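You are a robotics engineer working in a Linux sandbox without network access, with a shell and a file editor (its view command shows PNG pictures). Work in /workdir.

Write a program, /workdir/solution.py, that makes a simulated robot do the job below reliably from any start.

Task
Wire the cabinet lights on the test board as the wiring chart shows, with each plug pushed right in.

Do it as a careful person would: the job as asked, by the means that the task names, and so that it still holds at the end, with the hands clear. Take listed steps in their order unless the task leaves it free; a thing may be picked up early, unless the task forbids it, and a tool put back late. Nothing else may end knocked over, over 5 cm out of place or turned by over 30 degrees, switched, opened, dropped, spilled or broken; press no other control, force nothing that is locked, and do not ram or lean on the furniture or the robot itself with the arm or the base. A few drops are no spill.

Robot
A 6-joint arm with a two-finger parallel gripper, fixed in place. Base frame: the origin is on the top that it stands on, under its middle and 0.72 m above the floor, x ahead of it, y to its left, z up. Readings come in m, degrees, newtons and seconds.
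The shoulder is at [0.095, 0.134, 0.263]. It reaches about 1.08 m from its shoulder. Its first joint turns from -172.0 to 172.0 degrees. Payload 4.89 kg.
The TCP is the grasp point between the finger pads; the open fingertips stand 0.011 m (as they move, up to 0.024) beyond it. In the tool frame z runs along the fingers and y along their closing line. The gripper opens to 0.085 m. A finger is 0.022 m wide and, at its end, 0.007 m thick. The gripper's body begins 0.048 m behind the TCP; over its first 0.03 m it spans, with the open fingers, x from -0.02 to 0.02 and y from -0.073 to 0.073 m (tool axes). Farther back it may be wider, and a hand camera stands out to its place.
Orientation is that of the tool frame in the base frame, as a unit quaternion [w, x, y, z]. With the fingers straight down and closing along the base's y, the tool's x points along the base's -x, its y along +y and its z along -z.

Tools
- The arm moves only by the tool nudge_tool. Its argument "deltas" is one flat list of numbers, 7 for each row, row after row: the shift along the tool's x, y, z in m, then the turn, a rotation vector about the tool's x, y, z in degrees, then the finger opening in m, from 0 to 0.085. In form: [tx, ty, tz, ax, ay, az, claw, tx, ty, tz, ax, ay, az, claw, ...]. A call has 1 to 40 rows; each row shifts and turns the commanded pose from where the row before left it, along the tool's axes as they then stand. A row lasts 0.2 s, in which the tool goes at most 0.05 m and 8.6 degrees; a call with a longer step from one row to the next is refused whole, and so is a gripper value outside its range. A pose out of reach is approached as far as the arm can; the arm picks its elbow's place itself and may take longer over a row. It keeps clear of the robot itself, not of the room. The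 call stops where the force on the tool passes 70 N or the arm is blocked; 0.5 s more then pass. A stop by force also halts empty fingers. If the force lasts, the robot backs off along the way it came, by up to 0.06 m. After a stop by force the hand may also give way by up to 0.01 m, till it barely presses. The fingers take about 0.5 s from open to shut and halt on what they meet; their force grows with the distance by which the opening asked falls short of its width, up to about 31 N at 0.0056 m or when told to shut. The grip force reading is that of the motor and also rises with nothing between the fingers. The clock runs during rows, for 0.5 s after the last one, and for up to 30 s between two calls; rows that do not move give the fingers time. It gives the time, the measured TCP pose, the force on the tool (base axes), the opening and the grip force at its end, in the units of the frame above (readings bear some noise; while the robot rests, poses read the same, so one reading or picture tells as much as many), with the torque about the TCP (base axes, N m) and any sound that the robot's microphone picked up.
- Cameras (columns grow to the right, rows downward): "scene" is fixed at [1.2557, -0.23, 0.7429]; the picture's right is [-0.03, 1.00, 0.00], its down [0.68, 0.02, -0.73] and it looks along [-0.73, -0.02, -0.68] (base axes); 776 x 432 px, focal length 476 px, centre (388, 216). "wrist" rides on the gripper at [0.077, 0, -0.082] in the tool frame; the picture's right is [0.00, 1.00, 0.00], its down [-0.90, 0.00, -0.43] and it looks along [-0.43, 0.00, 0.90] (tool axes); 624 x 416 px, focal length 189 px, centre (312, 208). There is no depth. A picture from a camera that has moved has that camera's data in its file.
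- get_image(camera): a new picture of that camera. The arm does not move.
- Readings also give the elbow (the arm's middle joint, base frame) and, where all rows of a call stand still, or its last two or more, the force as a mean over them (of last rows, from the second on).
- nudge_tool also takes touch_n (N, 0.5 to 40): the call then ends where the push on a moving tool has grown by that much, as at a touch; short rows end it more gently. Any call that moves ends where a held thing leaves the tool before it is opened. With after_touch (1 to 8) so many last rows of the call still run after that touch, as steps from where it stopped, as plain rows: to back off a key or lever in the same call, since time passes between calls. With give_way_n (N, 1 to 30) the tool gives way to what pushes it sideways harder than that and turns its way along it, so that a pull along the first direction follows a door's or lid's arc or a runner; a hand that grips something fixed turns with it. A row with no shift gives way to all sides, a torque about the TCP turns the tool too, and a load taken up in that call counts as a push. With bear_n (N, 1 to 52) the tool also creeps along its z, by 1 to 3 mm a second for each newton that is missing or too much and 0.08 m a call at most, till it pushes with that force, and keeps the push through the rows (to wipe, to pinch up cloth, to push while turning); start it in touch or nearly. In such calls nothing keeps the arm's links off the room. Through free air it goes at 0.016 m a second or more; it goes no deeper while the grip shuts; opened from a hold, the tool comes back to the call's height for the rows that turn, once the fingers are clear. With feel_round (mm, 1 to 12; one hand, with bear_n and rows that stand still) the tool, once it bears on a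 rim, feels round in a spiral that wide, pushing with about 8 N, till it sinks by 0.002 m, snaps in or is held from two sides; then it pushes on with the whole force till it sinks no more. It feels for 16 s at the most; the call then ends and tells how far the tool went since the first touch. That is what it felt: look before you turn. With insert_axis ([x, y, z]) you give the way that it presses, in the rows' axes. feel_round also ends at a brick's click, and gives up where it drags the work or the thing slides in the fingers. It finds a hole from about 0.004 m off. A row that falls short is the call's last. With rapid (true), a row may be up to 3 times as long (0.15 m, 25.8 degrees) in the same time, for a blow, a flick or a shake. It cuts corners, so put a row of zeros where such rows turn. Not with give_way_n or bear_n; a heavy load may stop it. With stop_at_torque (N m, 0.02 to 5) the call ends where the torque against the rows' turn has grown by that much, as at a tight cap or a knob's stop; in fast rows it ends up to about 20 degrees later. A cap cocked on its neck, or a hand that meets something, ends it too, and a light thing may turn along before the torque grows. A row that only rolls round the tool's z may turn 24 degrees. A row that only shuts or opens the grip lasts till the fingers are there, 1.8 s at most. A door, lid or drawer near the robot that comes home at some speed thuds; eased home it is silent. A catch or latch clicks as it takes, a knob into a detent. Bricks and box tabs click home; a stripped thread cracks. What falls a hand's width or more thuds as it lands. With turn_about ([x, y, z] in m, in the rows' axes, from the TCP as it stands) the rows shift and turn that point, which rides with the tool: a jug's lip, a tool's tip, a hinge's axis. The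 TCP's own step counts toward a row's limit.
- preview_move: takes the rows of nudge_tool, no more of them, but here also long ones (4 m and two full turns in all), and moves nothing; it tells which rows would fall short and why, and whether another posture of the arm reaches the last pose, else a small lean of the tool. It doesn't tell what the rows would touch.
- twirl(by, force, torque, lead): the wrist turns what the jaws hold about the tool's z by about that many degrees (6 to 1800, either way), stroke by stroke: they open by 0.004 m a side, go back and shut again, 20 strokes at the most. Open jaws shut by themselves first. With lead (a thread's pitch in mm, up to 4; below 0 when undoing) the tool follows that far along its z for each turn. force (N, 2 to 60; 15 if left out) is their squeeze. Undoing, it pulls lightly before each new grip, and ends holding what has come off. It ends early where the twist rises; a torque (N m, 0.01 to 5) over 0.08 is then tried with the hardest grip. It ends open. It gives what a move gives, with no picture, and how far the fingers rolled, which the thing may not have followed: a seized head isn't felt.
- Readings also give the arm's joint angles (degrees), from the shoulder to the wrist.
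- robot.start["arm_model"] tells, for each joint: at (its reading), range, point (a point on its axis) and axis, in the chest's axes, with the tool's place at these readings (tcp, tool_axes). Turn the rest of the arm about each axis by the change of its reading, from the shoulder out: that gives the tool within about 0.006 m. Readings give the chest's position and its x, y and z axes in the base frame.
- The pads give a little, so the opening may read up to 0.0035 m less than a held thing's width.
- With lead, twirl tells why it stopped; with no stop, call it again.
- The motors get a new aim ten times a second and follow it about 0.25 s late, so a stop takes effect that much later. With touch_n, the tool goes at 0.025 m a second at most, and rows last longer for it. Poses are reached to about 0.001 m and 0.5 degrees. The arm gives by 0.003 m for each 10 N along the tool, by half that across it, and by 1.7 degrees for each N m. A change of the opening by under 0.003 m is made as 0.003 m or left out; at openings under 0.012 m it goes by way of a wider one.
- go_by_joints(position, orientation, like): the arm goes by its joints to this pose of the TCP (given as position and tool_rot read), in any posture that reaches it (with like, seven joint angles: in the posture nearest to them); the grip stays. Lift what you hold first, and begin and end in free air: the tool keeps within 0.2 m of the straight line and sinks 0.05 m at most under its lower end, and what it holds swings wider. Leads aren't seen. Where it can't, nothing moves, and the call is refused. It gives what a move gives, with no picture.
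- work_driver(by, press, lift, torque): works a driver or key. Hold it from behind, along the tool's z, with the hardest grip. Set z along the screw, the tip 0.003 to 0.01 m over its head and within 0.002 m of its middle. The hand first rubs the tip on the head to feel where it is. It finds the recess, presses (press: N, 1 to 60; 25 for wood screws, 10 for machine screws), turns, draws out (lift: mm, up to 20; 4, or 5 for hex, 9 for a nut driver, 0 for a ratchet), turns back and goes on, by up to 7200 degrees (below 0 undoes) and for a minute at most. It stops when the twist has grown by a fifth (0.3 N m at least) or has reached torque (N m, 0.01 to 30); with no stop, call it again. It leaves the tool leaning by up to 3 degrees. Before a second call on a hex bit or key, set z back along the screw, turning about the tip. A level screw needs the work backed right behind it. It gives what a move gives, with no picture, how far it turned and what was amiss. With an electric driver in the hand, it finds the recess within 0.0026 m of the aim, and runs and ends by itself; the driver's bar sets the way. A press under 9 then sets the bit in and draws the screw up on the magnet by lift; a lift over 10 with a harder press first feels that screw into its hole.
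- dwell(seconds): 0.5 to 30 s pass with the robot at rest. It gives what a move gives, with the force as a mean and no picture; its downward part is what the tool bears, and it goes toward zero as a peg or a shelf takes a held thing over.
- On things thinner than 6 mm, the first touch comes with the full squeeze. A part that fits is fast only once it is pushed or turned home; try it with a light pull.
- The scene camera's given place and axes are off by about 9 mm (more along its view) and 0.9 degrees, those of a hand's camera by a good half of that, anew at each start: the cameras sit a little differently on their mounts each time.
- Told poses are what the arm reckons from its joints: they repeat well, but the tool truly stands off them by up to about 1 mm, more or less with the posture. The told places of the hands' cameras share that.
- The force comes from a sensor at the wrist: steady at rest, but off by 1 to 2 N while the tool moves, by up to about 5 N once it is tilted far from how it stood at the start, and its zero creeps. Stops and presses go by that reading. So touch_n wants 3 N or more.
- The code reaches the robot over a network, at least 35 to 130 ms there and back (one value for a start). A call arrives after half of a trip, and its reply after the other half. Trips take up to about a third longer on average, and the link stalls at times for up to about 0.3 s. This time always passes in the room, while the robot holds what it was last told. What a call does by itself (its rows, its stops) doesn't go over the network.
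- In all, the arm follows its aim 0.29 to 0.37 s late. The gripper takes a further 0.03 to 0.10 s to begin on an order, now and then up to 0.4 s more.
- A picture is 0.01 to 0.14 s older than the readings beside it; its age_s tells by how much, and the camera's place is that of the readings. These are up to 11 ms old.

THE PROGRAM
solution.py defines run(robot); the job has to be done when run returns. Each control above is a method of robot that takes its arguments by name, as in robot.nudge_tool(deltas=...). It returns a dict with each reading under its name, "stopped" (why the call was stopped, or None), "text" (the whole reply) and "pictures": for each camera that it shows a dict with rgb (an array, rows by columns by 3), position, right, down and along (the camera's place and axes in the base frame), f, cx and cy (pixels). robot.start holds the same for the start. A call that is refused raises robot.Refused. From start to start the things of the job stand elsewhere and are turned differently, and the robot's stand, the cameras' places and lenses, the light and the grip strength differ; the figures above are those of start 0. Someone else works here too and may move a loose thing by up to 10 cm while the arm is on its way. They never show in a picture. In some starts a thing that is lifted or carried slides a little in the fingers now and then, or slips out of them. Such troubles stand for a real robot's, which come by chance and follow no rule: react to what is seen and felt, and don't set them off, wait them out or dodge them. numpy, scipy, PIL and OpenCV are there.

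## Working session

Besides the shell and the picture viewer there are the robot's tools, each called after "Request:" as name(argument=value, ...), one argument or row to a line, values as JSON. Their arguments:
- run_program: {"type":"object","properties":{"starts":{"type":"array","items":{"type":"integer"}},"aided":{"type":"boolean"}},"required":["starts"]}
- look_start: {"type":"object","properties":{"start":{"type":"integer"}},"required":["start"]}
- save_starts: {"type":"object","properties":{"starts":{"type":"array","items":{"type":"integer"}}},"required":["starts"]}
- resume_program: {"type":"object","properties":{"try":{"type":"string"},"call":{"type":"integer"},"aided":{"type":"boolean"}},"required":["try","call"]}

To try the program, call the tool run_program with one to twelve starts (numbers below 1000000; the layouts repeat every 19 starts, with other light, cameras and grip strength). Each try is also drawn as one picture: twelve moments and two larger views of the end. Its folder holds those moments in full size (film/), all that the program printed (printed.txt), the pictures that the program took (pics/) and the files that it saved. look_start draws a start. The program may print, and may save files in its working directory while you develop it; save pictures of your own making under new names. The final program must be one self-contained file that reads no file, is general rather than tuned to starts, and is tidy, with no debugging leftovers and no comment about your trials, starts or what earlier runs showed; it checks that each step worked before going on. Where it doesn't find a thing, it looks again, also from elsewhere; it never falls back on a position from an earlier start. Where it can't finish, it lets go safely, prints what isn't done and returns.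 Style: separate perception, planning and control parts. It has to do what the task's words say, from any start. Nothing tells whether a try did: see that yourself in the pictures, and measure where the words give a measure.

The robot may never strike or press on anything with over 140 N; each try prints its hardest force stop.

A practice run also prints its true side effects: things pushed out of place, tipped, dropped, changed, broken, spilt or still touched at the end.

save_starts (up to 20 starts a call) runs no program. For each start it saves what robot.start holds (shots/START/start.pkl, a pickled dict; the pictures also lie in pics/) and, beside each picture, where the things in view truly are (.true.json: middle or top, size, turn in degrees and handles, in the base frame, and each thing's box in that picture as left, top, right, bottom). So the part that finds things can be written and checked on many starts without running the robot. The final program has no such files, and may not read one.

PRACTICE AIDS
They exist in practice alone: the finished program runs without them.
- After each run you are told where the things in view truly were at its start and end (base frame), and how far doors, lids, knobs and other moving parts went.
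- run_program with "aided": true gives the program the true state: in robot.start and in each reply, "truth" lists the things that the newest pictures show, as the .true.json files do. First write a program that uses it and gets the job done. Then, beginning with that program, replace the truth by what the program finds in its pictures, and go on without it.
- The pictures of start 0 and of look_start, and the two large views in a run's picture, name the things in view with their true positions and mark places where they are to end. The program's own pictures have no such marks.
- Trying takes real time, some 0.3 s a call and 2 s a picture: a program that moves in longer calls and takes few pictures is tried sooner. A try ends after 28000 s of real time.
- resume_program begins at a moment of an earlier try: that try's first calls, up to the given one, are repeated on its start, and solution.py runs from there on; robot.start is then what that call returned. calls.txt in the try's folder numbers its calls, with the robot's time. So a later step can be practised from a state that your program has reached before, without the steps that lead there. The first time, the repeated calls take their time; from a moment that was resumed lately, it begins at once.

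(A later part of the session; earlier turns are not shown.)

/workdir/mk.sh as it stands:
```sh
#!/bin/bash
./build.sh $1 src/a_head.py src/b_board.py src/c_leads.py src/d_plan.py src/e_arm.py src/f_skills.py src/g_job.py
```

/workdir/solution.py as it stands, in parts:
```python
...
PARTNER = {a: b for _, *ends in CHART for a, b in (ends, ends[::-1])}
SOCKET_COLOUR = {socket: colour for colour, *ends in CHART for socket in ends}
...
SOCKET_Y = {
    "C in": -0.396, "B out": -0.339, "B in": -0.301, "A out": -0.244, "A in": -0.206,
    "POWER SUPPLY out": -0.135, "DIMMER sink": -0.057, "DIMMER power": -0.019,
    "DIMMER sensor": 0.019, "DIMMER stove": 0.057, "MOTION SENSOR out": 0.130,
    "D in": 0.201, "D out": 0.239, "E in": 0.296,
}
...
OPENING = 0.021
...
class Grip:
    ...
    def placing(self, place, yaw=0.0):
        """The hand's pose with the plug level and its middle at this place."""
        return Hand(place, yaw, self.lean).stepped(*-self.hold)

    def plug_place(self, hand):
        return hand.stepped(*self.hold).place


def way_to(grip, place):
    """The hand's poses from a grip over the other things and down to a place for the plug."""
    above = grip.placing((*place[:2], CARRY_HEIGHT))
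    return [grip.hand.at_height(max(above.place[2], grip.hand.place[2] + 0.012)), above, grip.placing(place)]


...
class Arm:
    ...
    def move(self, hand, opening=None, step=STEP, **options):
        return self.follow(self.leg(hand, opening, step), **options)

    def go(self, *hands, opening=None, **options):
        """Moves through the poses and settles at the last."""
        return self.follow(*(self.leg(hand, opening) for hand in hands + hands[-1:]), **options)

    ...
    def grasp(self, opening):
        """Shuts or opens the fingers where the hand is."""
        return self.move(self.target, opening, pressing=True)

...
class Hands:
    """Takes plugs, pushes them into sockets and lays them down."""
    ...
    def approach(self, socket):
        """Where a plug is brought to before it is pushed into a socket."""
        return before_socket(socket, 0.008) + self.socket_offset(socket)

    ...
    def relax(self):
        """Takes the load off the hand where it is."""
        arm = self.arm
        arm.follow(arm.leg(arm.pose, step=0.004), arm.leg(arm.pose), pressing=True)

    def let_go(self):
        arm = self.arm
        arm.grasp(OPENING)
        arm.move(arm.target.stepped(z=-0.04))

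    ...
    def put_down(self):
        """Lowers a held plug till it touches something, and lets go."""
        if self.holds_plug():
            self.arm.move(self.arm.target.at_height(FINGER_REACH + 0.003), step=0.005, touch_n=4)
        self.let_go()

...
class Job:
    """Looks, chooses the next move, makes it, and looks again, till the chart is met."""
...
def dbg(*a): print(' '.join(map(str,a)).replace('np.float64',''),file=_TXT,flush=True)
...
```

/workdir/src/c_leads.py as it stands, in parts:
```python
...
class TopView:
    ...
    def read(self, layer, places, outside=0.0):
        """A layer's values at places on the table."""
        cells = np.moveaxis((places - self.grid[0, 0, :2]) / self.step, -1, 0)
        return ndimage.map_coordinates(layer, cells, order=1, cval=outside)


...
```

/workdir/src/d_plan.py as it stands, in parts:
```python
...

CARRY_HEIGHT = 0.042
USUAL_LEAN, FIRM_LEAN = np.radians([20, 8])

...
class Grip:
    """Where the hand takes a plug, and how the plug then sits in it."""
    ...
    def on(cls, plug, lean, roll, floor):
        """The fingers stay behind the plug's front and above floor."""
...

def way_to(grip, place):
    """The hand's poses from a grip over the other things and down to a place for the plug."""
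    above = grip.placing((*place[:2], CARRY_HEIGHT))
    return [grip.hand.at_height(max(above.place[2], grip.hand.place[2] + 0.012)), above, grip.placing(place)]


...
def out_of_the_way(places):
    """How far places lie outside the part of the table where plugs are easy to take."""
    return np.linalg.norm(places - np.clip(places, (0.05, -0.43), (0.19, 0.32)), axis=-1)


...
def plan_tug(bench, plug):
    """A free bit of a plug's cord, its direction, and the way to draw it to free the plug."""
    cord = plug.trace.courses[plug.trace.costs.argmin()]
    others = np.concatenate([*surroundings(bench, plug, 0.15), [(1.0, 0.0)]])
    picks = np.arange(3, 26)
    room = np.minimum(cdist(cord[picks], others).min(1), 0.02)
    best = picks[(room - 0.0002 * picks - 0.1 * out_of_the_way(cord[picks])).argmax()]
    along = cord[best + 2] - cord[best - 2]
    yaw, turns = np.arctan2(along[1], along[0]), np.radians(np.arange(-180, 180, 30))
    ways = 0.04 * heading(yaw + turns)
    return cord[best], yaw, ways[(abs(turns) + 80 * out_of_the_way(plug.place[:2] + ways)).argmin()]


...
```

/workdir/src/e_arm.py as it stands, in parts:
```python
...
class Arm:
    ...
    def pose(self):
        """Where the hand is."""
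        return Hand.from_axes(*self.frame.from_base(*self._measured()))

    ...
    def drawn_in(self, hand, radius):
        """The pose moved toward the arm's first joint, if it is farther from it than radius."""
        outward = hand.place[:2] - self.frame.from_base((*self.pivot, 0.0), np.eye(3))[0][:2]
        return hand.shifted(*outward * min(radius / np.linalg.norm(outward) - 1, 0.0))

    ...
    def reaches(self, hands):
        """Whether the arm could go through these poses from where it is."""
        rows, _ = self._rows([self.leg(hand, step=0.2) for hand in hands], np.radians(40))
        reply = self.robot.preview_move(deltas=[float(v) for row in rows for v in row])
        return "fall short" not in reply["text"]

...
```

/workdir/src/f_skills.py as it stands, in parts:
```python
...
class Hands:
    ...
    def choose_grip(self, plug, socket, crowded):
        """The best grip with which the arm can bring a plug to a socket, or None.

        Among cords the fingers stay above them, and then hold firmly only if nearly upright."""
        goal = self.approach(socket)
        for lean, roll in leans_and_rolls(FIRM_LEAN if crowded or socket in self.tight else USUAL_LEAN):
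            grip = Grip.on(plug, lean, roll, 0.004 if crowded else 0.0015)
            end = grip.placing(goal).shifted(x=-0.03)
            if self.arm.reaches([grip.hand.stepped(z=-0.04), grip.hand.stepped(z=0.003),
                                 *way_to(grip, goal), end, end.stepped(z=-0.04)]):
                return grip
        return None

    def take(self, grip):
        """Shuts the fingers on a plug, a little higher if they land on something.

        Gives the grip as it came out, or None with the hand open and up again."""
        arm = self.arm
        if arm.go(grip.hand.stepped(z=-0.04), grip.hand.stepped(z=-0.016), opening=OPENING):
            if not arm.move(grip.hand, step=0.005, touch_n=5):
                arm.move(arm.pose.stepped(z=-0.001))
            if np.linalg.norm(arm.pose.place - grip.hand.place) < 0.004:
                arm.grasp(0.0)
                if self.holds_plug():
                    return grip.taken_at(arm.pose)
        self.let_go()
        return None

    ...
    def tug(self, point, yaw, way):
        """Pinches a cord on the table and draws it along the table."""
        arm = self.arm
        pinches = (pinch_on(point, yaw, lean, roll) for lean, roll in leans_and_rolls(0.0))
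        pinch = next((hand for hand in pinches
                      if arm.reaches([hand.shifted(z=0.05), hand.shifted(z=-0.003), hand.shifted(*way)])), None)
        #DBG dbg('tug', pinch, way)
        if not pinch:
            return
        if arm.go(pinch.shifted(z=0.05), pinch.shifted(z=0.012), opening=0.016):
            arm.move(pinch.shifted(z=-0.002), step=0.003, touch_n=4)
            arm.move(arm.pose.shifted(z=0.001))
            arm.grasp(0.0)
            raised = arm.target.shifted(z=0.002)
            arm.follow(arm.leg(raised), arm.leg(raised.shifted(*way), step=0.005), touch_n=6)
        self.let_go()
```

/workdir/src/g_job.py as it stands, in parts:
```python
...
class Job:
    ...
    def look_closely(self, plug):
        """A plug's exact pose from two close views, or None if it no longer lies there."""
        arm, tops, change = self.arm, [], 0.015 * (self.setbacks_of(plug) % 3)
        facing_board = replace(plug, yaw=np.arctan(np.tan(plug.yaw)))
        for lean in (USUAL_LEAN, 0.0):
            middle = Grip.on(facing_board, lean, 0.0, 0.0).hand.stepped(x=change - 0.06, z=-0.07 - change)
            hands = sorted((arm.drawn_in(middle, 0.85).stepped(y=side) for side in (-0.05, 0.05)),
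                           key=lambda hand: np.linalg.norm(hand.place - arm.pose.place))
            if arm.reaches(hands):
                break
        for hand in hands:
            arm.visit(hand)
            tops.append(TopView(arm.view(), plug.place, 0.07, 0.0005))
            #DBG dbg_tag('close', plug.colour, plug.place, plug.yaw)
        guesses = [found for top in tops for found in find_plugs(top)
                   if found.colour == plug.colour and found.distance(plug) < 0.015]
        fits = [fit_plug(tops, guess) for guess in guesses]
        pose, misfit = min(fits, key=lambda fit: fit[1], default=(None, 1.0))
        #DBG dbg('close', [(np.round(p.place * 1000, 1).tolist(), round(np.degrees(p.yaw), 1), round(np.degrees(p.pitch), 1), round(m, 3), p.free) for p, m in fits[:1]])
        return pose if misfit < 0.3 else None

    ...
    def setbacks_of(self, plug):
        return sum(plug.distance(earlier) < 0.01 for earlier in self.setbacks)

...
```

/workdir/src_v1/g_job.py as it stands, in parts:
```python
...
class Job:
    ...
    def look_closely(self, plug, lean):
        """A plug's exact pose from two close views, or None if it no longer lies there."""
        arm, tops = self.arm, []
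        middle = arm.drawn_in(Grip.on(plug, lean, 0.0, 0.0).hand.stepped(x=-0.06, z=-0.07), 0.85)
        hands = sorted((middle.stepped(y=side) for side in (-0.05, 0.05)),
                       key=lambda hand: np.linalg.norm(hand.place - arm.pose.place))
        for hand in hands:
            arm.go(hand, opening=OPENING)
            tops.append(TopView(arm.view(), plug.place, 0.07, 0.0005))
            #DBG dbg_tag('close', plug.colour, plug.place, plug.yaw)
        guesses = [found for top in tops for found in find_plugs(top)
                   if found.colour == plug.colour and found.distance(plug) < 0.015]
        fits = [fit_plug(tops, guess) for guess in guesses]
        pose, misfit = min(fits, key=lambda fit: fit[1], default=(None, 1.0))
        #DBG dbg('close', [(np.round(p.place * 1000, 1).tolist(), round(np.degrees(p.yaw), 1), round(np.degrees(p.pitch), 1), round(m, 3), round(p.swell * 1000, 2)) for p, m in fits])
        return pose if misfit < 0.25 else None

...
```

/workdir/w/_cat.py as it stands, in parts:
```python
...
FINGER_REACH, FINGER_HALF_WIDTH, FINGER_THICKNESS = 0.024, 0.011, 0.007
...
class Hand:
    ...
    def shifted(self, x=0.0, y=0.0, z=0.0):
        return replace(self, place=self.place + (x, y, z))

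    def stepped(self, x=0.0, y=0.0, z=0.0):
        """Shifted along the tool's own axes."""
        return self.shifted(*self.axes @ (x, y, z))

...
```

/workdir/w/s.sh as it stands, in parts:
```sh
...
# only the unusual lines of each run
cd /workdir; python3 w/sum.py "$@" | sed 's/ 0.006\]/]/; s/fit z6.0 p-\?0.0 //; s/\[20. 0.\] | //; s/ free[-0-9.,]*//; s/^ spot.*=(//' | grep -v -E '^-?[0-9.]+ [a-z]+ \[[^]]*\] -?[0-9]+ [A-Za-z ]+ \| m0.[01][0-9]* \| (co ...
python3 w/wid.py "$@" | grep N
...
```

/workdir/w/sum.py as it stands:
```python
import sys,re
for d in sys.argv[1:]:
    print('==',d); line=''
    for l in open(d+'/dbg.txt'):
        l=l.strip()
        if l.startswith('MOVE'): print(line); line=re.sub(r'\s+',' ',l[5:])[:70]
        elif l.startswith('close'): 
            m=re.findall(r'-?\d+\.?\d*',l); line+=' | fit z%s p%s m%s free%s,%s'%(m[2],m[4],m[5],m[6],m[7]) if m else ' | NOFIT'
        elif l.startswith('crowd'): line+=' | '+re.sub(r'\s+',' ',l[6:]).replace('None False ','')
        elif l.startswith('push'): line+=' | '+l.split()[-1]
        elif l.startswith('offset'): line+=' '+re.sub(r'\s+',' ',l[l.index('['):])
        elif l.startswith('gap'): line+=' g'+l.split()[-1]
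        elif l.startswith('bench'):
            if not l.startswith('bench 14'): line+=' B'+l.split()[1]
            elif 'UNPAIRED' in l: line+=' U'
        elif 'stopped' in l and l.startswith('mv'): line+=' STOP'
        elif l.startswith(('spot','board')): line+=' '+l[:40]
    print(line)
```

```bash
cd /workdir; cat > src/x_fault.py <<'E'

_run=run; _n=Counter(); _carry=Hands.carry; _advance=Hands.advance; _make=Job.make
FAULTS=__FAULTS__
def carry(self,grip,socket):
    _n['carry']+=1; arm=self.arm; f=FAULTS.get(_n['carry']); _n['adv']=0
    way=way_to(grip,self.approach(socket))
    if f: dbg('FAULT',f)
    if f=='drop':
        arm.go(way[0],replace(way[1],place=(way[0].place+way[1].place)/2)); arm.grasp(OPENING); arm.grasp(0.0); return False
    if f=='mouth':
        _carry(self,grip,socket); arm.grasp(OPENING); arm.grasp(0.0); return False
    if f=='flip':
        p=grip.plug_place(arm.pose); arm.go(way[0],grip.placing((p[0],p[1],0.04),1.5),grip.placing((p[0]+0.02,p[1],0.02),2.9)); self.put_down(); return False
    if f=='edge':
        p=grip.plug_place(arm.pose); arm.go(way[0],grip.placing((0.2,p[1],0.03),1.5),grip.placing((0.30,SOCKET_Y[PARTNER[socket]],0.02),2.9),touch_n=6); self.let_go(); return False
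    if f=='slide': grip.hold=grip.hold+(0.003,0,0.0035)
    return _carry(self,grip,socket)
def advance(self,step):
    _n['adv']+=1; r=_advance(self,step); arm=self.arm
    if FAULTS.get(_n['carry'])=='push' and _n['adv']==2:
        self.relax(); self.let_go(); arm.grasp(0.0); return False
    return r
def make(self,move):
    b=self.bench
    if 'wrong' in FAULTS.values() and not _n['wrong'] and move.socket and move.cost<-3 and move.plug.colour=='white':
        free=[s for s in SOCKET_Y if SOCKET_COLOUR[s]=='white' and s not in b.seated and s!=move.socket]
        move.socket=min(free,key=lambda s:abs(SOCKET_Y[s]-SOCKET_Y[PARTNER[move.socket]])); _n['wrong']=1; dbg('FAULT wrong')
    _make(self,move)
Hands.carry=carry; Hands.advance=advance; Job.make=make
def run(robot):
    robot.start.setdefault("arm_model", {"point":[[0.06,0,0]],"tcp":[0.5,0.134,0],"axis":[[0,0,1],[0,1,0]]})
    robot.start["pictures"]=robot.get_image(camera="scene")["pictures"]
    _run(robot)
E
cat > w/fault.sh <<'E'
#!/bin/bash
cd /workdir; ./mk.sh dbg; sed "s/__FAULTS__/$1/" src/x_fault.py >> solution.py; python3 -m py_compile solution.py
E
chmod +x w/fault.sh; w/fault.sh "{1:'drop',3:'push',5:'slide',8:'mouth',11:'flip',14:'push',99:'wrong'}"; sed -i "s/        elif l.startswith('push')/        elif l.startswith('FAULT'): line+=' '+l\n        elif l.startswith('tug'): line+=' TUG'+('-none' if 'None' in l else '')\n        elif l.startswith('push')/" w/sum.py
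```

```text
(no output)
```

Request:
resume_program(
  try="017_start66",
  call=1,
)

```text
start 66: the program ran to its end; ended at 802 s after 544 calls; force stops 0; side effects: none; picture: runs/018_start66/film.png
truly, at the start (base frame, m): white lead middle [0.343, 0.188, 0.002]; white plug middle [0.269, 0.128, 0.006], turned 111.0 degrees; white plug middle [0.248, 0.184, 0.006], turned 111.0 degrees; white lead middle [0.35, 0.299, 0.002]; white plug middle [0.255, 0.307, 0.006], turned 67.0 degrees; white plug middle [0.279, 0.362, 0.006], turned 67.0 degrees; white lead middle [0.398, 0.433, 0.002]; white plug middle [0.303, 0.421, 0.006], turned 79.0 degrees; white plug middle [0.315, 0.48, 0.006], turned 79.0 degrees; black lead middle [0.368, 0.552, 0.002]; black plug middle [0.28, 0.516, 0.006], turned 93.0 degrees; black plug middle [0.277, 0.576, 0.006], turned 93.0 degrees; blue lead middle [0.407, 0.65, 0.002]; blue plug middle [0.31, 0.638, 0.006], turned 79.0 degrees; blue plug middle [0.322, 0.697, 0.006], turned 79.0 degrees; white lead middle [0.35, 0.754, 0.002]
truly, at the end (base frame, m): white lead middle [0.267, 0.354, 0.018]; white lead middle [0.287, 0.452, 0.014]; white plug middle [0.203, 0.528, 0.026], turned 90.0 degrees; black lead middle [0.249, 0.516, 0.055]; black plug middle [0.203, 0.45, 0.026], turned 91.0 degrees; black plug middle [0.203, 0.566, 0.026], turned 89.0 degrees; blue lead middle [0.291, 0.659, 0.013]; blue plug middle [0.201, 0.604, 0.026], turned 90.0 degrees; blue plug middle [0.201, 0.715, 0.026], turned 90.0 degrees; white lead middle [0.288, 0.713, 0.015]; white plug middle [0.203, 0.642, 0.026], turned 90.0 degrees; white plug middle [0.203, 0.786, 0.026], turned 90.0 degrees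; white lead middle [0.292, 0.852, 0.015]; white plug middle [0.203, 0.824, 0.026], turned 90.0 degrees; white plug middle [0.203, 0.881, 0.027], turned 90.0 degrees; wiring chart middle [-0.054, 0.494, 0.133], turned 95.0 degrees
All leads are plugged in as the chart shows.
```

```bash
cd /workdir; python3 w/sum.py runs/018_start66 | sed 's/ 0.006\]/]/; s/fit z6.0 p-\?0.0 //; s/\[20. 0.\] | //; s/ free[-0-9.,]*//; s/^ spot.*=(//' | cut -c1-250; grep ^bench runs/018_start66/dbg.txt | tail -1
```

```text
== runs/018_start66
 B6 B11
0.0 white [ 0.064 -0.278] -22 B in | m0.033 | [20. 0.] FAULT drop
0.0 white [ 0.047 -0.29] -15 B in | m0.03 | in [0.7 0.7 0.8] g-0.34 FAULT wrong
-6.0 white [ 0.086 -0.222] -30 B out | m0.041 | [20. 0.] FAULT push | jammed [19.6 0.1 38.3] g4.79 g0.11
0.0 white [0.072 0.267] 0 D out | m0.051 | in [0.7 0.4 0.1] g-0.25
-6.0 white [0.072 0.327] -22 E in | m0.056 | [20. 0.] FAULT slide | in [-3.3 0.5 -1. ] g-0.05
2.5 blue [0.135 0.11] -8 MOTION SENSOR out | m0.059 | in [0.6 0.5 0.6] g0.04
-6.0 blue [0.102 0.043] 45 DIMMER sensor | m0.059 | in [-1. 0.3 0.6] g-0.2
0.7 white [0.068 0.207] -8 D in | m0.034 | [20. 0.] FAULT mouth
0.6 white [0.031 0.201] 7 D in | m0.042 | in [0.8 0.3 0.1] g-0.26
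-5.0 white [0.064 0.144] 7 DIMMER stove | m0.037 | cord beside False [8. 0.] | in [1.2 0.5 0.4] g-0.36
3.0 black [ 0.088 -0.069] 7 POWER SUPPLY out | m0.163 | [20. 0.] FAULT flip STOP
3.4 black [ 0.112 -0.079] 105 POWER SUPPLY out | m0.098 | in [-4.6 0.5 0.2] g-0.53
-6.0 black [ 0.049 -0.017] -38 DIMMER power | m0.136 | in [0.2 0.3 0.8] g-0.26
4.6 white [ 0.112 -0.164] -8 A in | m0.039 | cord beside False [8. 0.] FAULT push | jammed [11.2 0.4 40.4] g4.46 g-0.19
3.0 white [ 0.122 -0.104] -8 DIMMER sink | m0.036 | cord across False [8. 0.] TUG STOP
-5.0 white [ 0.161 -0.114] -60 DIMMER sink | m0.023 | cord beside False [8. 0.] | in [0.1 0.3 0.5] g-0.09
20.0 white [ 0.013 -0.301 0.026] 0 None
-6.0 white [ 0.055 -0.288] -38 C in | m0.032 | in [1.3 0.4 0.5] g0.05
12.6 white [ 0.057 -0.403] 15 A out | m0.035 | cord across False [8. 0.] TUG STOP B16
1.0 white [ 0.098 -0.382] 0 A out | fit z7.5 p-11.3 m0.059 | cord across True [8. 0.] STOP
3.0 white [ 0.078 -0.462] 15 B in | m0.046 | in [1.3 0.5 1.2] g-0.24
-5.0 white [ 0.064 -0.371] 67 A out | m0.032 | cord beside False [8. 0.] | in [0.3 0.7 0.7] g-0.21 g-0.32 g0.75 g-0.04 g0.05 g0.1 g-0.24 g-0.29 g-0.2 g-0.28 g-0.66 g-0.3 g-0.53 g-0.35 g0.05
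bench 14 bla POWER SUPPLY out-DIMMER power 49/31 | blu MOTION SENSOR out-DIMMER sensor 6/74 | whi B out-C in 14/46 | whi D out-E in 5/75 | whi D in-DIMMER stove 7/73 | whi A in-DIMMER sink 6/33 | whi B in-A out 6/33 
```

```bash
cd /workdir; w/fault.sh "{2:'edge',5:'flip'}"
```

```text
(no output)
```

Request:
resume_program(
  try="017_start69",
  call=1,
)

```text
start 69: the program ran to its end; ended at 1072 s after 688 calls; force stops 2, the hardest at 70 N; side effects: none; picture: runs/019_start69/film.png
truly, at the start (base frame, m): white lead middle [0.285, 0.23, 0.002]; white plug middle [0.199, 0.191, 0.006], turned 96.0 degrees; white plug middle [0.193, 0.25, 0.006], turned 96.0 degrees; white lead middle [0.374, 0.374, 0.002]; white plug middle [0.304, 0.309, 0.006], turned 114.0 degrees; white plug middle [0.279, 0.364, 0.006], turned 114.0 degrees; white lead middle [0.343, 0.472, 0.003]; white plug middle [0.264, 0.42, 0.006], turned 107.0 degrees; white plug middle [0.248, 0.477, 0.007], turned 103.0 degrees; black lead middle [0.33, 0.521, 0.003]; black plug middle [0.234, 0.537, 0.006], turned 65.0 degrees; black plug middle [0.266, 0.588, 0.006], turned 62.0 degrees; blue lead middle [0.284, 0.652, 0.002]; blue plug middle [0.193, 0.616, 0.006], turned 94.0 degrees; blue plug middle [0.19, 0.677, 0.006], turned 93.0 degrees; white lead middle [0.366, 0.7, 0.003]
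truly, at the end (base frame, m): white lead middle [0.231, 0.231, 0.015]; white plug middle [0.153, 0.189, 0.026], turned 90.0 degrees; white plug middle [0.153, 0.246, 0.027], turned 90.0 degrees; white lead middle [0.24, 0.299, 0.015]; white plug middle [0.153, 0.284, 0.026], turned 90.0 degrees; white plug middle [0.153, 0.341, 0.027], turned 90.0 degrees; white lead middle [0.236, 0.452, 0.01]; white plug middle [0.153, 0.379, 0.026], turned 91.0 degrees; white plug middle [0.153, 0.528, 0.025], turned 90.0 degrees; black lead middle [0.24, 0.508, 0.014]; black plug middle [0.153, 0.45, 0.027], turned 90.0 degrees; black plug middle [0.153, 0.566, 0.026], turned 90.0 degrees; blue lead middle [0.241, 0.661, 0.013]; blue plug middle [0.151, 0.604, 0.026], turned 90.0 degrees; blue plug middle [0.151, 0.715, 0.026], turned 90.0 degrees; white lead middle [0.238, 0.714, 0.015]
All leads are plugged in as the chart shows.
```

```bash
cd /workdir; python3 w/sum.py runs/019_start69 | sed 's/ 0.006\]/]/; s/fit z6.0 p-\?0.0 //; s/\[20. 0.\] | //; s/ free[-0-9.,]*//; s/^ spot.*=(//' | cut -c1-250; ./mk.sh dbg
```

```text
== runs/019_start69
 B6 B11
0.0 white [ 0.165 -0.276] 30 B in | m0.044 | in [ 0.1 -0. 0.7] g0.11
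-6.0 white [ 0.106 -0.205] -52 A out | m0.05 | [20. 0.] FAULT edge B13 B13 B13 B13 B13
0.0 white [0.049 0.27] 15 E in | m0.054 | in [-0. 0.1 0.2] g-0.1 B13 B13 B13 B13
-6.0 white [0.065 0.212] 22 D out | m0.05 | in [0.2 0.1 0.1] g0.04 B13 B13 B13 B13
0.0 white [ 0.057 -0.395] 7 C in | m0.062 | [30. 0.] FAULT flip B13 B13 B13 B13 B13
0.6 white [0.133 0.139] 0 D in | m0.058 | in [0.7 0.1 0.5] g-0.25 B13 B13 B13 B13
0.5 white [ 0.013 -0.371] 90 B out | m0.101 | [20. 0.] STOP B13 B13 B13 B13
2.3 white [ 0.108 -0.108] 7 DIMMER sink | m0.045 | in [0.6 0.3 0.2] g0.04 B13 B13 B13 B13 B13
-6.0 white [ 0.12 -0.166] 45 A in | m0.04 | in [0.3 0.2 0.4] g-0.01 B13 B13 B13 B13
3.0 white [0.126 0.078] 60 DIMMER stove | m0.04 | cord across False [8. 0.] TUG STOP B13 B13 B13 B13
3.0 white [0.151 0.108] 60 DIMMER stove | m0.036 | cord across False [8. 0.] TUG STOP B13 B13 B13 B13 B13
1.8 blue [0.065 0.04] 30 DIMMER sensor | m0.057 | in [-0.1 0.7 0.6] g0.05 B13 B13 B13 B13
-6.0 blue [0.037 0.103] 0 MOTION SENSOR out | m0.054 | in [0.7 0.3 0.8] g-0.01 B13 B13 B13 B13
3.0 white [0.137 0.077] 75 DIMMER stove | m0.034 | cord across False [8. 0.] TUG STOP B13 B13 B13 B13 B13
0.6 white [ 0.013 -0.372] 90 B out | m0.092 | [20. 0.] STOP B13 B13 B13 B13
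5.1 black [0.126 0.002] -45 DIMMER power | m0.109 | in [1.1 0.5 0.4] g-0.03 B13 B13 B13 B13
-5.0 black [ 0.045 -0.075] -8 POWER SUPPLY out | m0.127 | cord beside False [8. 0.] STOP B13 B13 B13 B13 B13
-5.0 black [ 0.043 -0.077] -8 POWER SUPPLY out | m0.142 | cord beside False [8. 0.] | in [5.1 0.3 0.7] g0.36 B13 B13 B13 B13
3.0 white [0.147 0.113] 67 DIMMER stove | fit z8.8 p-0.9 m0.033 | cord across True [8. 0.] | in [4.6 0.4 0.1] g0.25 B13 B13 B13 B13
2.1 white [ 0.063 -0.389] 90 C in | m0.045 | [30. 0.] | in [ 0.7 -0.1 0.6] g0.06 B13 B13 B13 B13 B13
6.0 white [ 0.017 -0.382] 30 B out | m0.095 | plug False [20. 0.] TUG STOP B13 B13 B13 B13
-6.0 white [ 0.039 -0.358] 7 B out | m0.052 | in [0.5 0.2 0.7] g0.1 B13 B13 B13 B13 B13 B13 B13 B13 B13 B13 B13 TUG STOP B13 B13 B13 B13 B13
-6.0 white [ 0.255 -0.292] 120 A out | fit z8.0 p11.0 m0.056 | None True in [0.8 0.4 1.4] g0.14 g-0.16 g0.2 g0.35 g0.44 g0.29 g0.21 g0.62 g0.14 g0.29 g0.26 g0.06 g0.05 g0.01 g0.11
```

```bash
cd /workdir; grep -n "stopped" runs/019_start69/dbg.txt | grep -v "as much as was asked" | cut -c1-330; n=$(grep -n "stopped" runs/019_start69/dbg.txt | grep -v "as much as was asked" | grep -v "row 1: the thing" | head -1 | cut -d: -f1); grep -n "MOVE 0.5 white" -A13 runs/019_start69/dbg.txt | cut -c1-200; grep -n "MOVE 6.0 white" -A18 runs/019_start69/dbg.txt | cut -c1-200
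```

```text
234:  mv t304.2 [8.2, -334.6, 66.4] ylr 91.9 19.5 1.0 off [-6.0, 17.9, 23.5] F [-0.3, 0.5, -0.7] w 0.0207 stopped in row 4: the force on the tool passed its limit at 70 N (the readings are from after the stop); the commanded pose is now the measured one 
498:  mv t638.5 [9.4, -338.7, 66.4] ylr 91.9 19.8 0.9 off [-4.8, 13.8, 23.5] F [-0.2, -0.1, -0.8] w 0.0207 stopped in row 4: the force on the tool passed its limit at 70 N (the readings are from after the stop); the commanded pose is now the measured one 
227:MOVE 0.5 white [ 0.013 -0.371  0.006] 90 B out
228-  mv t299.3 [64.1, -280.2, 72.9] ylr 90.2 20.0 0.2 off [0.7, -0.1, -0.2] F [0.0, 0.3, -0.5] w 0.0207  
229-  pic 47 wrist
230-  mv t301.0 [-36.2, -280.3, 72.7] ylr 90.1 20.1 0.1 off [0.4, -0.2, -0.4] F [0.1, 0.1, -0.3] w 0.0207  
231-  pic 48 wrist
232-close [([14.9, -368.9, 6.0], (92.5), (0.0), (0.101), ((7.0), (1.5)))]
233-crowd None False [20.  0.]
234-  mv t304.2 [8.2, -334.6, 66.4] ylr 91.9 19.5 1.0 off [-6.0, 17.9, 23.5] F [-0.3, 0.5, -0.7] w 0.0207 stopped in row 4: the force on the tool passed its limit at 70 N (the readings are from after 
235-  mv t305.2 [8.1, -334.3, 66.7] ylr 91.9 19.5 0.8 off [-0.1, 0.3, 0.3] F [-0.4, 0.4, -0.4] w 0.0207  
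236-  mv t306.1 [7.6, -320.8, 103.9] ylr 91.9 19.5 0.7 off [-0.8, 0.4, -0.2] F [-0.1, 0.5, -1.0] w 0.0207  
237-  mv t309.7 [171.3, -365.0, 184.0] ylr -0.1 -0.1 0.2 off [-0.7, 0.1, 1.0] F [-0.3, 0.4, -0.4] w 0.0207  
238-  pic 49 wrist
239-bench 13 bla (126,1)-(92,-49) 4/76 | blu (51,93)-(55,32) 7/73 | whi E in-D out 5/13 | whi D in-(128,83) 8/13 | whi (106,-110)-(124,-162) 13/67 | whi (63,-389)-(13,-371) 8/15 UNPAIRED ['whiteB in']
240-  mv t312.9 [170.9, -300.0, 183.1] ylr -0.0 -0.2 -0.1 off [-1.1, 0.0, 0.1] F [-0.0, -0.2, 0.2] w 0.0207  
688:MOVE 6.0 white [ 0.017 -0.382  0.006] 30 B out
689-  mv t874.7 [70.9, -292.6, 71.9] ylr 29.9 19.7 0.3 off [-0.6, 0.4, -1.2] F [-0.8, -0.2, 0.2] w 0.0207  
690-  pic 144 wrist
691-  mv t876.5 [121.6, -379.9, 71.7] ylr 29.8 19.9 0.0 off [0.1, -0.3, -1.4] F [-1.2, -0.5, -0.3] w 0.0207  
692-  pic 145 wrist
693-close [([20.6, -379.3, 6.0], (30.8), (0.0), (0.095), ((5.1), (0.7)))]
694-crowd plug False [20.  0.]
695-tug Hand(place=array([ 0.05249008, -0.35924912,  0.02529734]), yaw=np.float32(0.6271677), lean=(0.13962634015954636), roll=(0.0)) [0.03238772 0.02347415]
696-  mv t881.6 [52.9, -358.9, 37.0] ylr 36.0 8.0 -0.1 off [0.4, 0.4, -0.3] F [0.1, 0.3, 0.2] w 0.0156  
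697-  mv t883.4 [53.0, -358.9, 25.9] ylr 36.0 7.8 0.0 off [0.5, 0.4, 2.6] F [0.3, 0.2, 0.9] w 0.0156 stopped in row 5: the force on the tool changed by as much as was asked; the commanded pose now lie
698-  mv t884.4 [52.2, -359.6, 26.6] ylr 36.0 8.0 -0.1 off [-0.8, -0.7, -0.3] F [-0.5, -0.1, -0.1] w 0.0156  
699-  mv t885.5 [52.3, -359.4, 26.7] ylr 36.0 8.0 -0.1 off [-0.4, -0.2, -0.1] F [-0.9, -0.3, 0.0] w 0.0024  
700-  mv t888.1 [85.0, -335.3, 28.9] ylr 36.0 8.0 -0.1 off [-0.1, 0.4, 0.1] F [-0.4, -0.5, 0.1] w 0.0024  
701-  mv t889.2 [84.9, -335.1, 28.8] ylr 36.0 8.0 -0.1 off [-0.1, 0.4, -0.0] F [-0.5, -0.5, 0.0] w 0.0204  
702-  mv t890.2 [89.4, -331.9, 68.5] ylr 36.0 8.0 -0.1 off [-0.1, 0.4, 0.1] F [-0.3, 0.1, -0.4] w 0.0204  
703-  mv t892.4 [171.9, -367.6, 182.3] ylr 0.1 -0.0 0.1 off [-0.1, -0.1, -0.7] F [-0.2, -0.4, 0.3] w 0.0204  
704-  pic 146 wrist
705-bench 13 bla DIMMER power-POWER SUPPLY out 6/74 | blu DIMMER sensor-MOTION SENSOR out 5/75 | whi E in-D out 4/76 | whi D in-DIMMER stove 7/73 | whi DIMMER sink-A in 10/70 | whi C in-(39,-358) 3/36
706-  mv t894.5 [172.3, -349.9, 182.8] ylr 0.2 0.1 0.1 off [0.3, 0.1, -0.2] F [0.2, 0.2, 0.3] w 0.0204  
```

```bash
cd /workdir; python3 - <<'E'
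def sub(path, old, new):
    s=open(path).read()
    assert s.count(old)==1,(path,old,s.count(old))
    open(path,'w').write(s.replace(old,new))
sub('src/d_plan.py','''def way_to(grip, place):
''','''def clear_of_board(hand):
    """Whether the open fingers stay in front of the modules at this pose."""
    corners = itertools.product((-FINGER_HALF_WIDTH, FINGER_HALF_WIDTH), (-0.03, 0.03), (-0.025, FINGER_REACH))
    return all(hand.stepped(*corner).place[0] > 0.0 for corner in corners)


def close_view(plug, lean, variant):
    """A pose before the board, of several variants, from either side of which a plug shows well."""
    yaw, change = np.arctan(np.tan(plug.yaw)), 0.015 * (variant % 3)
    hand = Grip.on(replace(plug, yaw=yaw), lean, 0.0, 0.0).hand.stepped(x=change - 0.06, z=-0.07 - change)
    return hand.shifted(x=max(0.03 + HALF_BASELINE * abs(np.sin(yaw)) - hand.place[0], 0.0))


def way_to(grip, place):
''')
sub('src/d_plan.py','CARRY_HEIGHT = 0.042\n','CARRY_HEIGHT, HALF_BASELINE = 0.042, 0.05\n')
sub('src/d_plan.py','''    best = picks[(room - 0.0002 * picks - 0.1 * out_of_the_way(cord[picks])).argmax()]
''','''    room -= 0.1 * out_of_the_way(cord[picks]) + (cord[picks, 0] < 0.035)
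    best = picks[(room - 0.0002 * picks).argmax()]
''')
sub('src/f_skills.py','''            if self.arm.reaches([grip.hand.stepped(z=-0.04), grip.hand.stepped(z=0.003),
                                 *way_to(grip, goal), end, end.stepped(z=-0.04)]):
''','''            way = [grip.hand.stepped(z=-0.04), grip.hand.stepped(z=0.003), *way_to(grip, goal)]
            if clear_of_board(grip.hand) and self.arm.reaches(way + [end, end.stepped(z=-0.04)]):
''')
sub('src/f_skills.py','''        if arm.go(grip.hand.stepped(z=-0.04), grip.hand.stepped(z=-0.016), opening=OPENING):
''','''        if arm.move(grip.hand.stepped(z=-0.04), OPENING) and arm.go(grip.hand.stepped(z=-0.016), touch_n=6):
''')
sub('src/f_skills.py','''        pinch = next((hand for hand in pinches
                      if arm.reaches([hand.shifted(z=0.05), hand.shifted(z=-0.003), hand.shifted(*way)])), None)
''','''        pinch = next((hand for hand in filter(clear_of_board, pinches)
                      if arm.reaches([hand.shifted(z=0.05), hand.shifted(z=-0.003), hand.shifted(*way)])), None)
''')
sub('src/f_skills.py','''        if arm.go(pinch.shifted(z=0.05), pinch.shifted(z=0.012), opening=0.016):
''','''        if arm.move(pinch.shifted(z=0.05), 0.016) and arm.go(pinch.shifted(z=0.012), touch_n=6):
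''')
s=open('src/g_job.py').read()
a=s.index('        arm, tops, change = self.arm'); b=s.index('            if arm.reaches(hands):')
s=s[:a]+'''        arm, tops = self.arm, []
        for lean in (USUAL_LEAN, 0.0):
            middle = arm.drawn_in(close_view(plug, lean, self.setbacks_of(plug)), 0.85)
            hands = sorted((middle.stepped(y=side * HALF_BASELINE) for side in (-1, 1)),
                           key=lambda hand: np.linalg.norm(hand.place - arm.pose.place))
'''+s[b:]
open('src/g_job.py','w').write(s)
E
./mk.sh dbg; sed -n '/def tug/,$p' src/f_skills.py
```

```text
    def tug(self, point, yaw, way):
        """Pinches a cord on the table and draws it along the table."""
        arm = self.arm
        pinches = (pinch_on(point, yaw, lean, roll) for lean, roll in leans_and_rolls(0.0))
        pinch = next((hand for hand in filter(clear_of_board, pinches)
                      if arm.reaches([hand.shifted(z=0.05), hand.shifted(z=-0.003), hand.shifted(*way)])), None)
        #DBG dbg('tug', pinch, way)
        if not pinch:
            return
        if arm.move(pinch.shifted(z=0.05), 0.016) and arm.go(pinch.shifted(z=0.012), touch_n=6):
            arm.move(pinch.shifted(z=-0.002), step=0.003, touch_n=4)
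            arm.move(arm.pose.shifted(z=0.001))
            arm.grasp(0.0)
            raised = arm.target.shifted(z=0.002)
            arm.follow(arm.leg(raised), arm.leg(raised.shifted(*way), step=0.005), touch_n=6)
        self.let_go()
```

Request:
run_program(
  starts=[67,87,71,72,75],
)

```text
start 67: the program ran to its end; ended at 648 s after 476 calls; force stops 0; side effects: none; picture: runs/020_start67/film.png
truly, at the start (base frame, m): white lead middle [0.34, 0.212, 0.002]; white plug middle [0.251, 0.181, 0.006], turned 92.0 degrees; white plug middle [0.249, 0.241, 0.006], turned 91.0 degrees; white lead middle [0.363, 0.296, 0.003]; white plug middle [0.267, 0.301, 0.006], turned 69.0 degrees; white plug middle [0.291, 0.356, 0.006], turned 68.0 degrees; white lead middle [0.288, 0.383, 0.002]; white plug middle [0.194, 0.398, 0.006], turned 63.0 degrees; white plug middle [0.222, 0.451, 0.006], turned 63.0 degrees; black lead middle [0.326, 0.606, 0.002]; black plug middle [0.265, 0.534, 0.006], turned 121.0 degrees; black plug middle [0.234, 0.585, 0.006], turned 121.0 degrees; blue lead middle [0.346, 0.7, 0.002]; blue plug middle [0.263, 0.649, 0.006], turned 103.0 degrees; blue plug middle [0.249, 0.708, 0.006], turned 103.0 degrees; white lead middle [0.29, 0.822, 0.002]
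truly, at the end (base frame, m): white lead middle [0.242, 0.218, 0.014]; white lead middle [0.242, 0.307, 0.013]; white lead middle [0.237, 0.444, 0.014]; white plug middle [0.153, 0.379, 0.026], turned 90.0 degrees; white plug middle [0.153, 0.528, 0.026], turned 89.0 degrees; black lead middle [0.24, 0.508, 0.013]; black plug middle [0.153, 0.45, 0.026], turned 90.0 degrees; black plug middle [0.153, 0.566, 0.026], turned 90.0 degrees; blue lead middle [0.241, 0.659, 0.013]; blue plug middle [0.151, 0.604, 0.026], turned 90.0 degrees; blue plug middle [0.151, 0.715, 0.026], turned 90.0 degrees; white lead middle [0.238, 0.713, 0.015]; white plug middle [0.153, 0.642, 0.026], turned 90.0 degrees; white plug middle [0.153, 0.786, 0.026], turned 90.0 degrees; white lead middle [0.242, 0.852, 0.014]; white plug middle [0.153, 0.824, 0.026], turned 90.0 degrees
All leads are plugged in as the chart shows.

start 87: the program ran to its end; ended at 649 s after 499 calls; force stops 0; side effects: none; picture: runs/020_start87/film.png
truly, at the start (base frame, m): white lead middle [0.391, 0.095, 0.002]; white plug middle [0.299, 0.114, 0.006], turned 60.0 degrees; white plug middle [0.327, 0.167, 0.006], turned 61.0 degrees; white lead middle [0.433, 0.262, 0.002]; white plug middle [0.347, 0.222, 0.006], turned 96.0 degrees; white plug middle [0.341, 0.282, 0.006], turned 96.0 degrees; white lead middle [0.453, 0.434, 0.003]; white plug middle [0.358, 0.43, 0.006], turned 74.0 degrees; white plug middle [0.376, 0.488, 0.007], turned 73.0 degrees; black lead middle [0.387, 0.509, 0.002]; black plug middle [0.295, 0.484, 0.006], turned 86.0 degrees; black plug middle [0.299, 0.544, 0.006], turned 86.0 degrees; blue lead middle [0.456, 0.639, 0.002]; blue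 plug middle [0.376, 0.585, 0.006], turned 106.0 degrees; blue plug middle [0.359, 0.642, 0.006], turned 106.0 degrees; white lead middle [0.387, 0.757, 0.002]
truly, at the end (base frame, m): white lead middle [0.342, 0.168, 0.014]; white plug middle [0.253, 0.139, 0.027], turned 90.0 degrees; white plug middle [0.253, 0.196, 0.026], turned 90.0 degrees; white lead middle [0.342, 0.262, 0.014]; white plug middle [0.253, 0.234, 0.026], turned 90.0 degrees; white plug middle [0.253, 0.291, 0.026], turned 90.0 degrees; white lead middle [0.338, 0.402, 0.015]; white plug middle [0.253, 0.329, 0.026], turned 90.0 degrees; white plug middle [0.253, 0.478, 0.026], turned 90.0 degrees; black lead middle [0.34, 0.454, 0.013]; black plug middle [0.253, 0.4, 0.026], turned 90.0 degrees; black plug middle [0.253, 0.516, 0.026], turned 89.0 degrees; blue lead middle [0.341, 0.609, 0.013]; blue plug middle [0.251, 0.554, 0.026], turned 90.0 degrees; blue plug middle [0.251, 0.665, 0.026], turned 90.0 degrees; white lead middle [0.338, 0.663, 0.015]
All leads are plugged in as the chart shows.

start 71: the program ran to its end; ended at 510 s after 397 calls; force stops 0; side effects: none; picture: runs/020_start71/film.png
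truly, at the start (base frame, m): white lead middle [0.354, 0.128, 0.002]; white plug middle [0.262, 0.151, 0.006], turned 58.0 degrees; white plug middle [0.294, 0.202, 0.006], turned 58.0 degrees; white lead middle [0.347, 0.268, 0.002]; white plug middle [0.252, 0.268, 0.006], turned 71.0 degrees; white plug middle [0.271, 0.325, 0.006], turned 71.0 degrees; white lead middle [0.348, 0.379, 0.002]; white plug middle [0.254, 0.389, 0.006], turned 66.0 degrees; white plug middle [0.278, 0.443, 0.006], turned 66.0 degrees; black lead middle [0.391, 0.546, 0.002]; black plug middle [0.298, 0.528, 0.006], turned 82.0 degrees; black plug middle [0.306, 0.588, 0.006], turned 82.0 degrees; blue lead middle [0.331, 0.626, 0.002]; blue plug middle [0.232, 0.617, 0.006], turned 75.0 degrees; blue plug middle [0.248, 0.675, 0.006], turned 75.0 degrees; white lead middle [0.322, 0.806, 0.002]
truly, at the end (base frame, m): white lead middle [0.29, 0.218, 0.014]; white lead middle [0.29, 0.313, 0.014]; white lead middle [0.286, 0.453, 0.015]; white plug middle [0.202, 0.528, 0.027], turned 90.0 degrees; black lead middle [0.289, 0.508, 0.013]; black plug middle [0.201, 0.45, 0.026], turned 90.0 degrees; black plug middle [0.201, 0.566, 0.026], turned 90.0 degrees; blue lead middle [0.289, 0.662, 0.013]; blue plug middle [0.199, 0.604, 0.026], turned 90.0 degrees; blue plug middle [0.199, 0.715, 0.026], turned 90.0 degrees; white lead middle [0.287, 0.713, 0.016]; white plug middle [0.201, 0.642, 0.026], turned 90.0 degrees; white plug middle [0.202, 0.786, 0.027], turned 90.0 degrees; white lead middle [0.291, 0.852, 0.014]; white plug middle [0.201, 0.824, 0.026], turned 90.0 degrees; white plug middle [0.202, 0.881, 0.027], turned 90.0 degrees
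All leads are plugged in as the chart shows.

start 72: the program ran to its end; ended at 584 s after 437 calls; force stops 0; side effects: none; picture: runs/020_start72/film.png
truly, at the start (base frame, m): white lead middle [0.39, 0.206, 0.002]; white plug middle [0.32, 0.143, 0.006], turned 113.0 degrees; white plug middle [0.296, 0.198, 0.006], turned 113.0 degrees; white lead middle [0.434, 0.327, 0.002]; white plug middle [0.349, 0.284, 0.006], turned 98.0 degrees; white plug middle [0.341, 0.344, 0.006], turned 98.0 degrees; white lead middle [0.438, 0.503, 0.003]; white plug middle [0.383, 0.423, 0.006], turned 126.0 degrees; white plug middle [0.35, 0.474, 0.007], turned 129.0 degrees; black lead middle [0.414, 0.553, 0.003]; black plug middle [0.325, 0.516, 0.006], turned 95.0 degrees; black plug middle [0.322, 0.576, 0.006], turned 93.0 degrees; blue lead middle [0.429, 0.736, 0.002]; blue plug middle [0.359, 0.668, 0.006], turned 116.0 degrees; blue plug middle [0.333, 0.722, 0.006], turned 116.0 degrees; white lead middle [0.452, 0.812, 0.004]
truly, at the end (base frame, m): white lead middle [0.342, 0.218, 0.014]; white plug middle [0.253, 0.189, 0.027], turned 90.0 degrees; white plug middle [0.253, 0.246, 0.026], turned 90.0 degrees; white lead middle [0.342, 0.312, 0.015]; white plug middle [0.253, 0.284, 0.027], turned 90.0 degrees; white plug middle [0.253, 0.341, 0.027], turned 90.0 degrees; white lead middle [0.337, 0.455, 0.013]; white plug middle [0.253, 0.379, 0.026], turned 90.0 degrees; white plug middle [0.253, 0.528, 0.027], turned 90.0 degrees; black lead middle [0.312, 0.527, 0.049]; black plug middle [0.253, 0.45, 0.026], turned 91.0 degrees; black plug middle [0.253, 0.566, 0.026], turned 90.0 degrees; blue lead middle [0.341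, 0.659, 0.013]; blue plug middle [0.251, 0.604, 0.026], turned 90.0 degrees; blue plug middle [0.251, 0.715, 0.026], turned 90.0 degrees; white lead middle [0.338, 0.713, 0.016]
All leads are plugged in as the chart shows.

start 75: the program ran to its end; ended at 826 s after 639 calls; force stops 13, the hardest at 99 N; side effects: none; picture: runs/020_start75/film.png
truly, at the start (base frame, m): white lead middle [0.297, 0.209, 0.002]; white plug middle [0.21, 0.171, 0.006], turned 95.0 degrees; white plug middle [0.204, 0.231, 0.006], turned 95.0 degrees; white lead middle [0.332, 0.339, 0.002]; white plug middle [0.261, 0.275, 0.006], turned 114.0 degrees; white plug middle [0.237, 0.33, 0.006], turned 114.0 degrees; white lead middle [0.307, 0.46, 0.002]; white plug middle [0.254, 0.392, 0.006], turned 115.0 degrees; white plug middle [0.206, 0.436, 0.006], turned 120.0 degrees; black lead middle [0.323, 0.486, 0.004]; black plug middle [0.227, 0.486, 0.007], turned 71.0 degrees; black plug middle [0.247, 0.543, 0.006], turned 73.0 degrees; blue lead middle [0.348, 0.675, 0.002]; blue plug middle [0.26, 0.634, 0.006], turned 97.0 degrees; blue plug middle [0.252, 0.693, 0.006], turned 97.0 degrees; white lead middle [0.333, 0.779, 0.002]
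truly, at the end (base frame, m): white lead middle [0.242, 0.219, 0.014]; white plug middle [0.153, 0.189, 0.027], turned 90.0 degrees; white plug middle [0.153, 0.246, 0.026], turned 90.0 degrees; white lead middle [0.242, 0.314, 0.014]; white plug middle [0.153, 0.284, 0.026], turned 90.0 degrees; white lead middle [0.207, 0.49, 0.046]; white plug middle [0.153, 0.528, 0.026], turned 90.0 degrees; black lead middle [0.24, 0.504, 0.013]; black plug middle [0.153, 0.45, 0.026], turned 90.0 degrees; black plug middle [0.153, 0.566, 0.026], turned 90.0 degrees; blue lead middle [0.241, 0.659, 0.015]; blue plug middle [0.151, 0.604, 0.026], turned 92.0 degrees; blue plug middle [0.151, 0.715, 0.026], turned 90.0 degrees; white lead middle [0.238, 0.714, 0.014]; white plug middle [0.153, 0.642, 0.026], turned 90.0 degrees; white plug middle [0.153, 0.786, 0.026], turned 90.0 degrees
All leads are plugged in as the chart shows.
```

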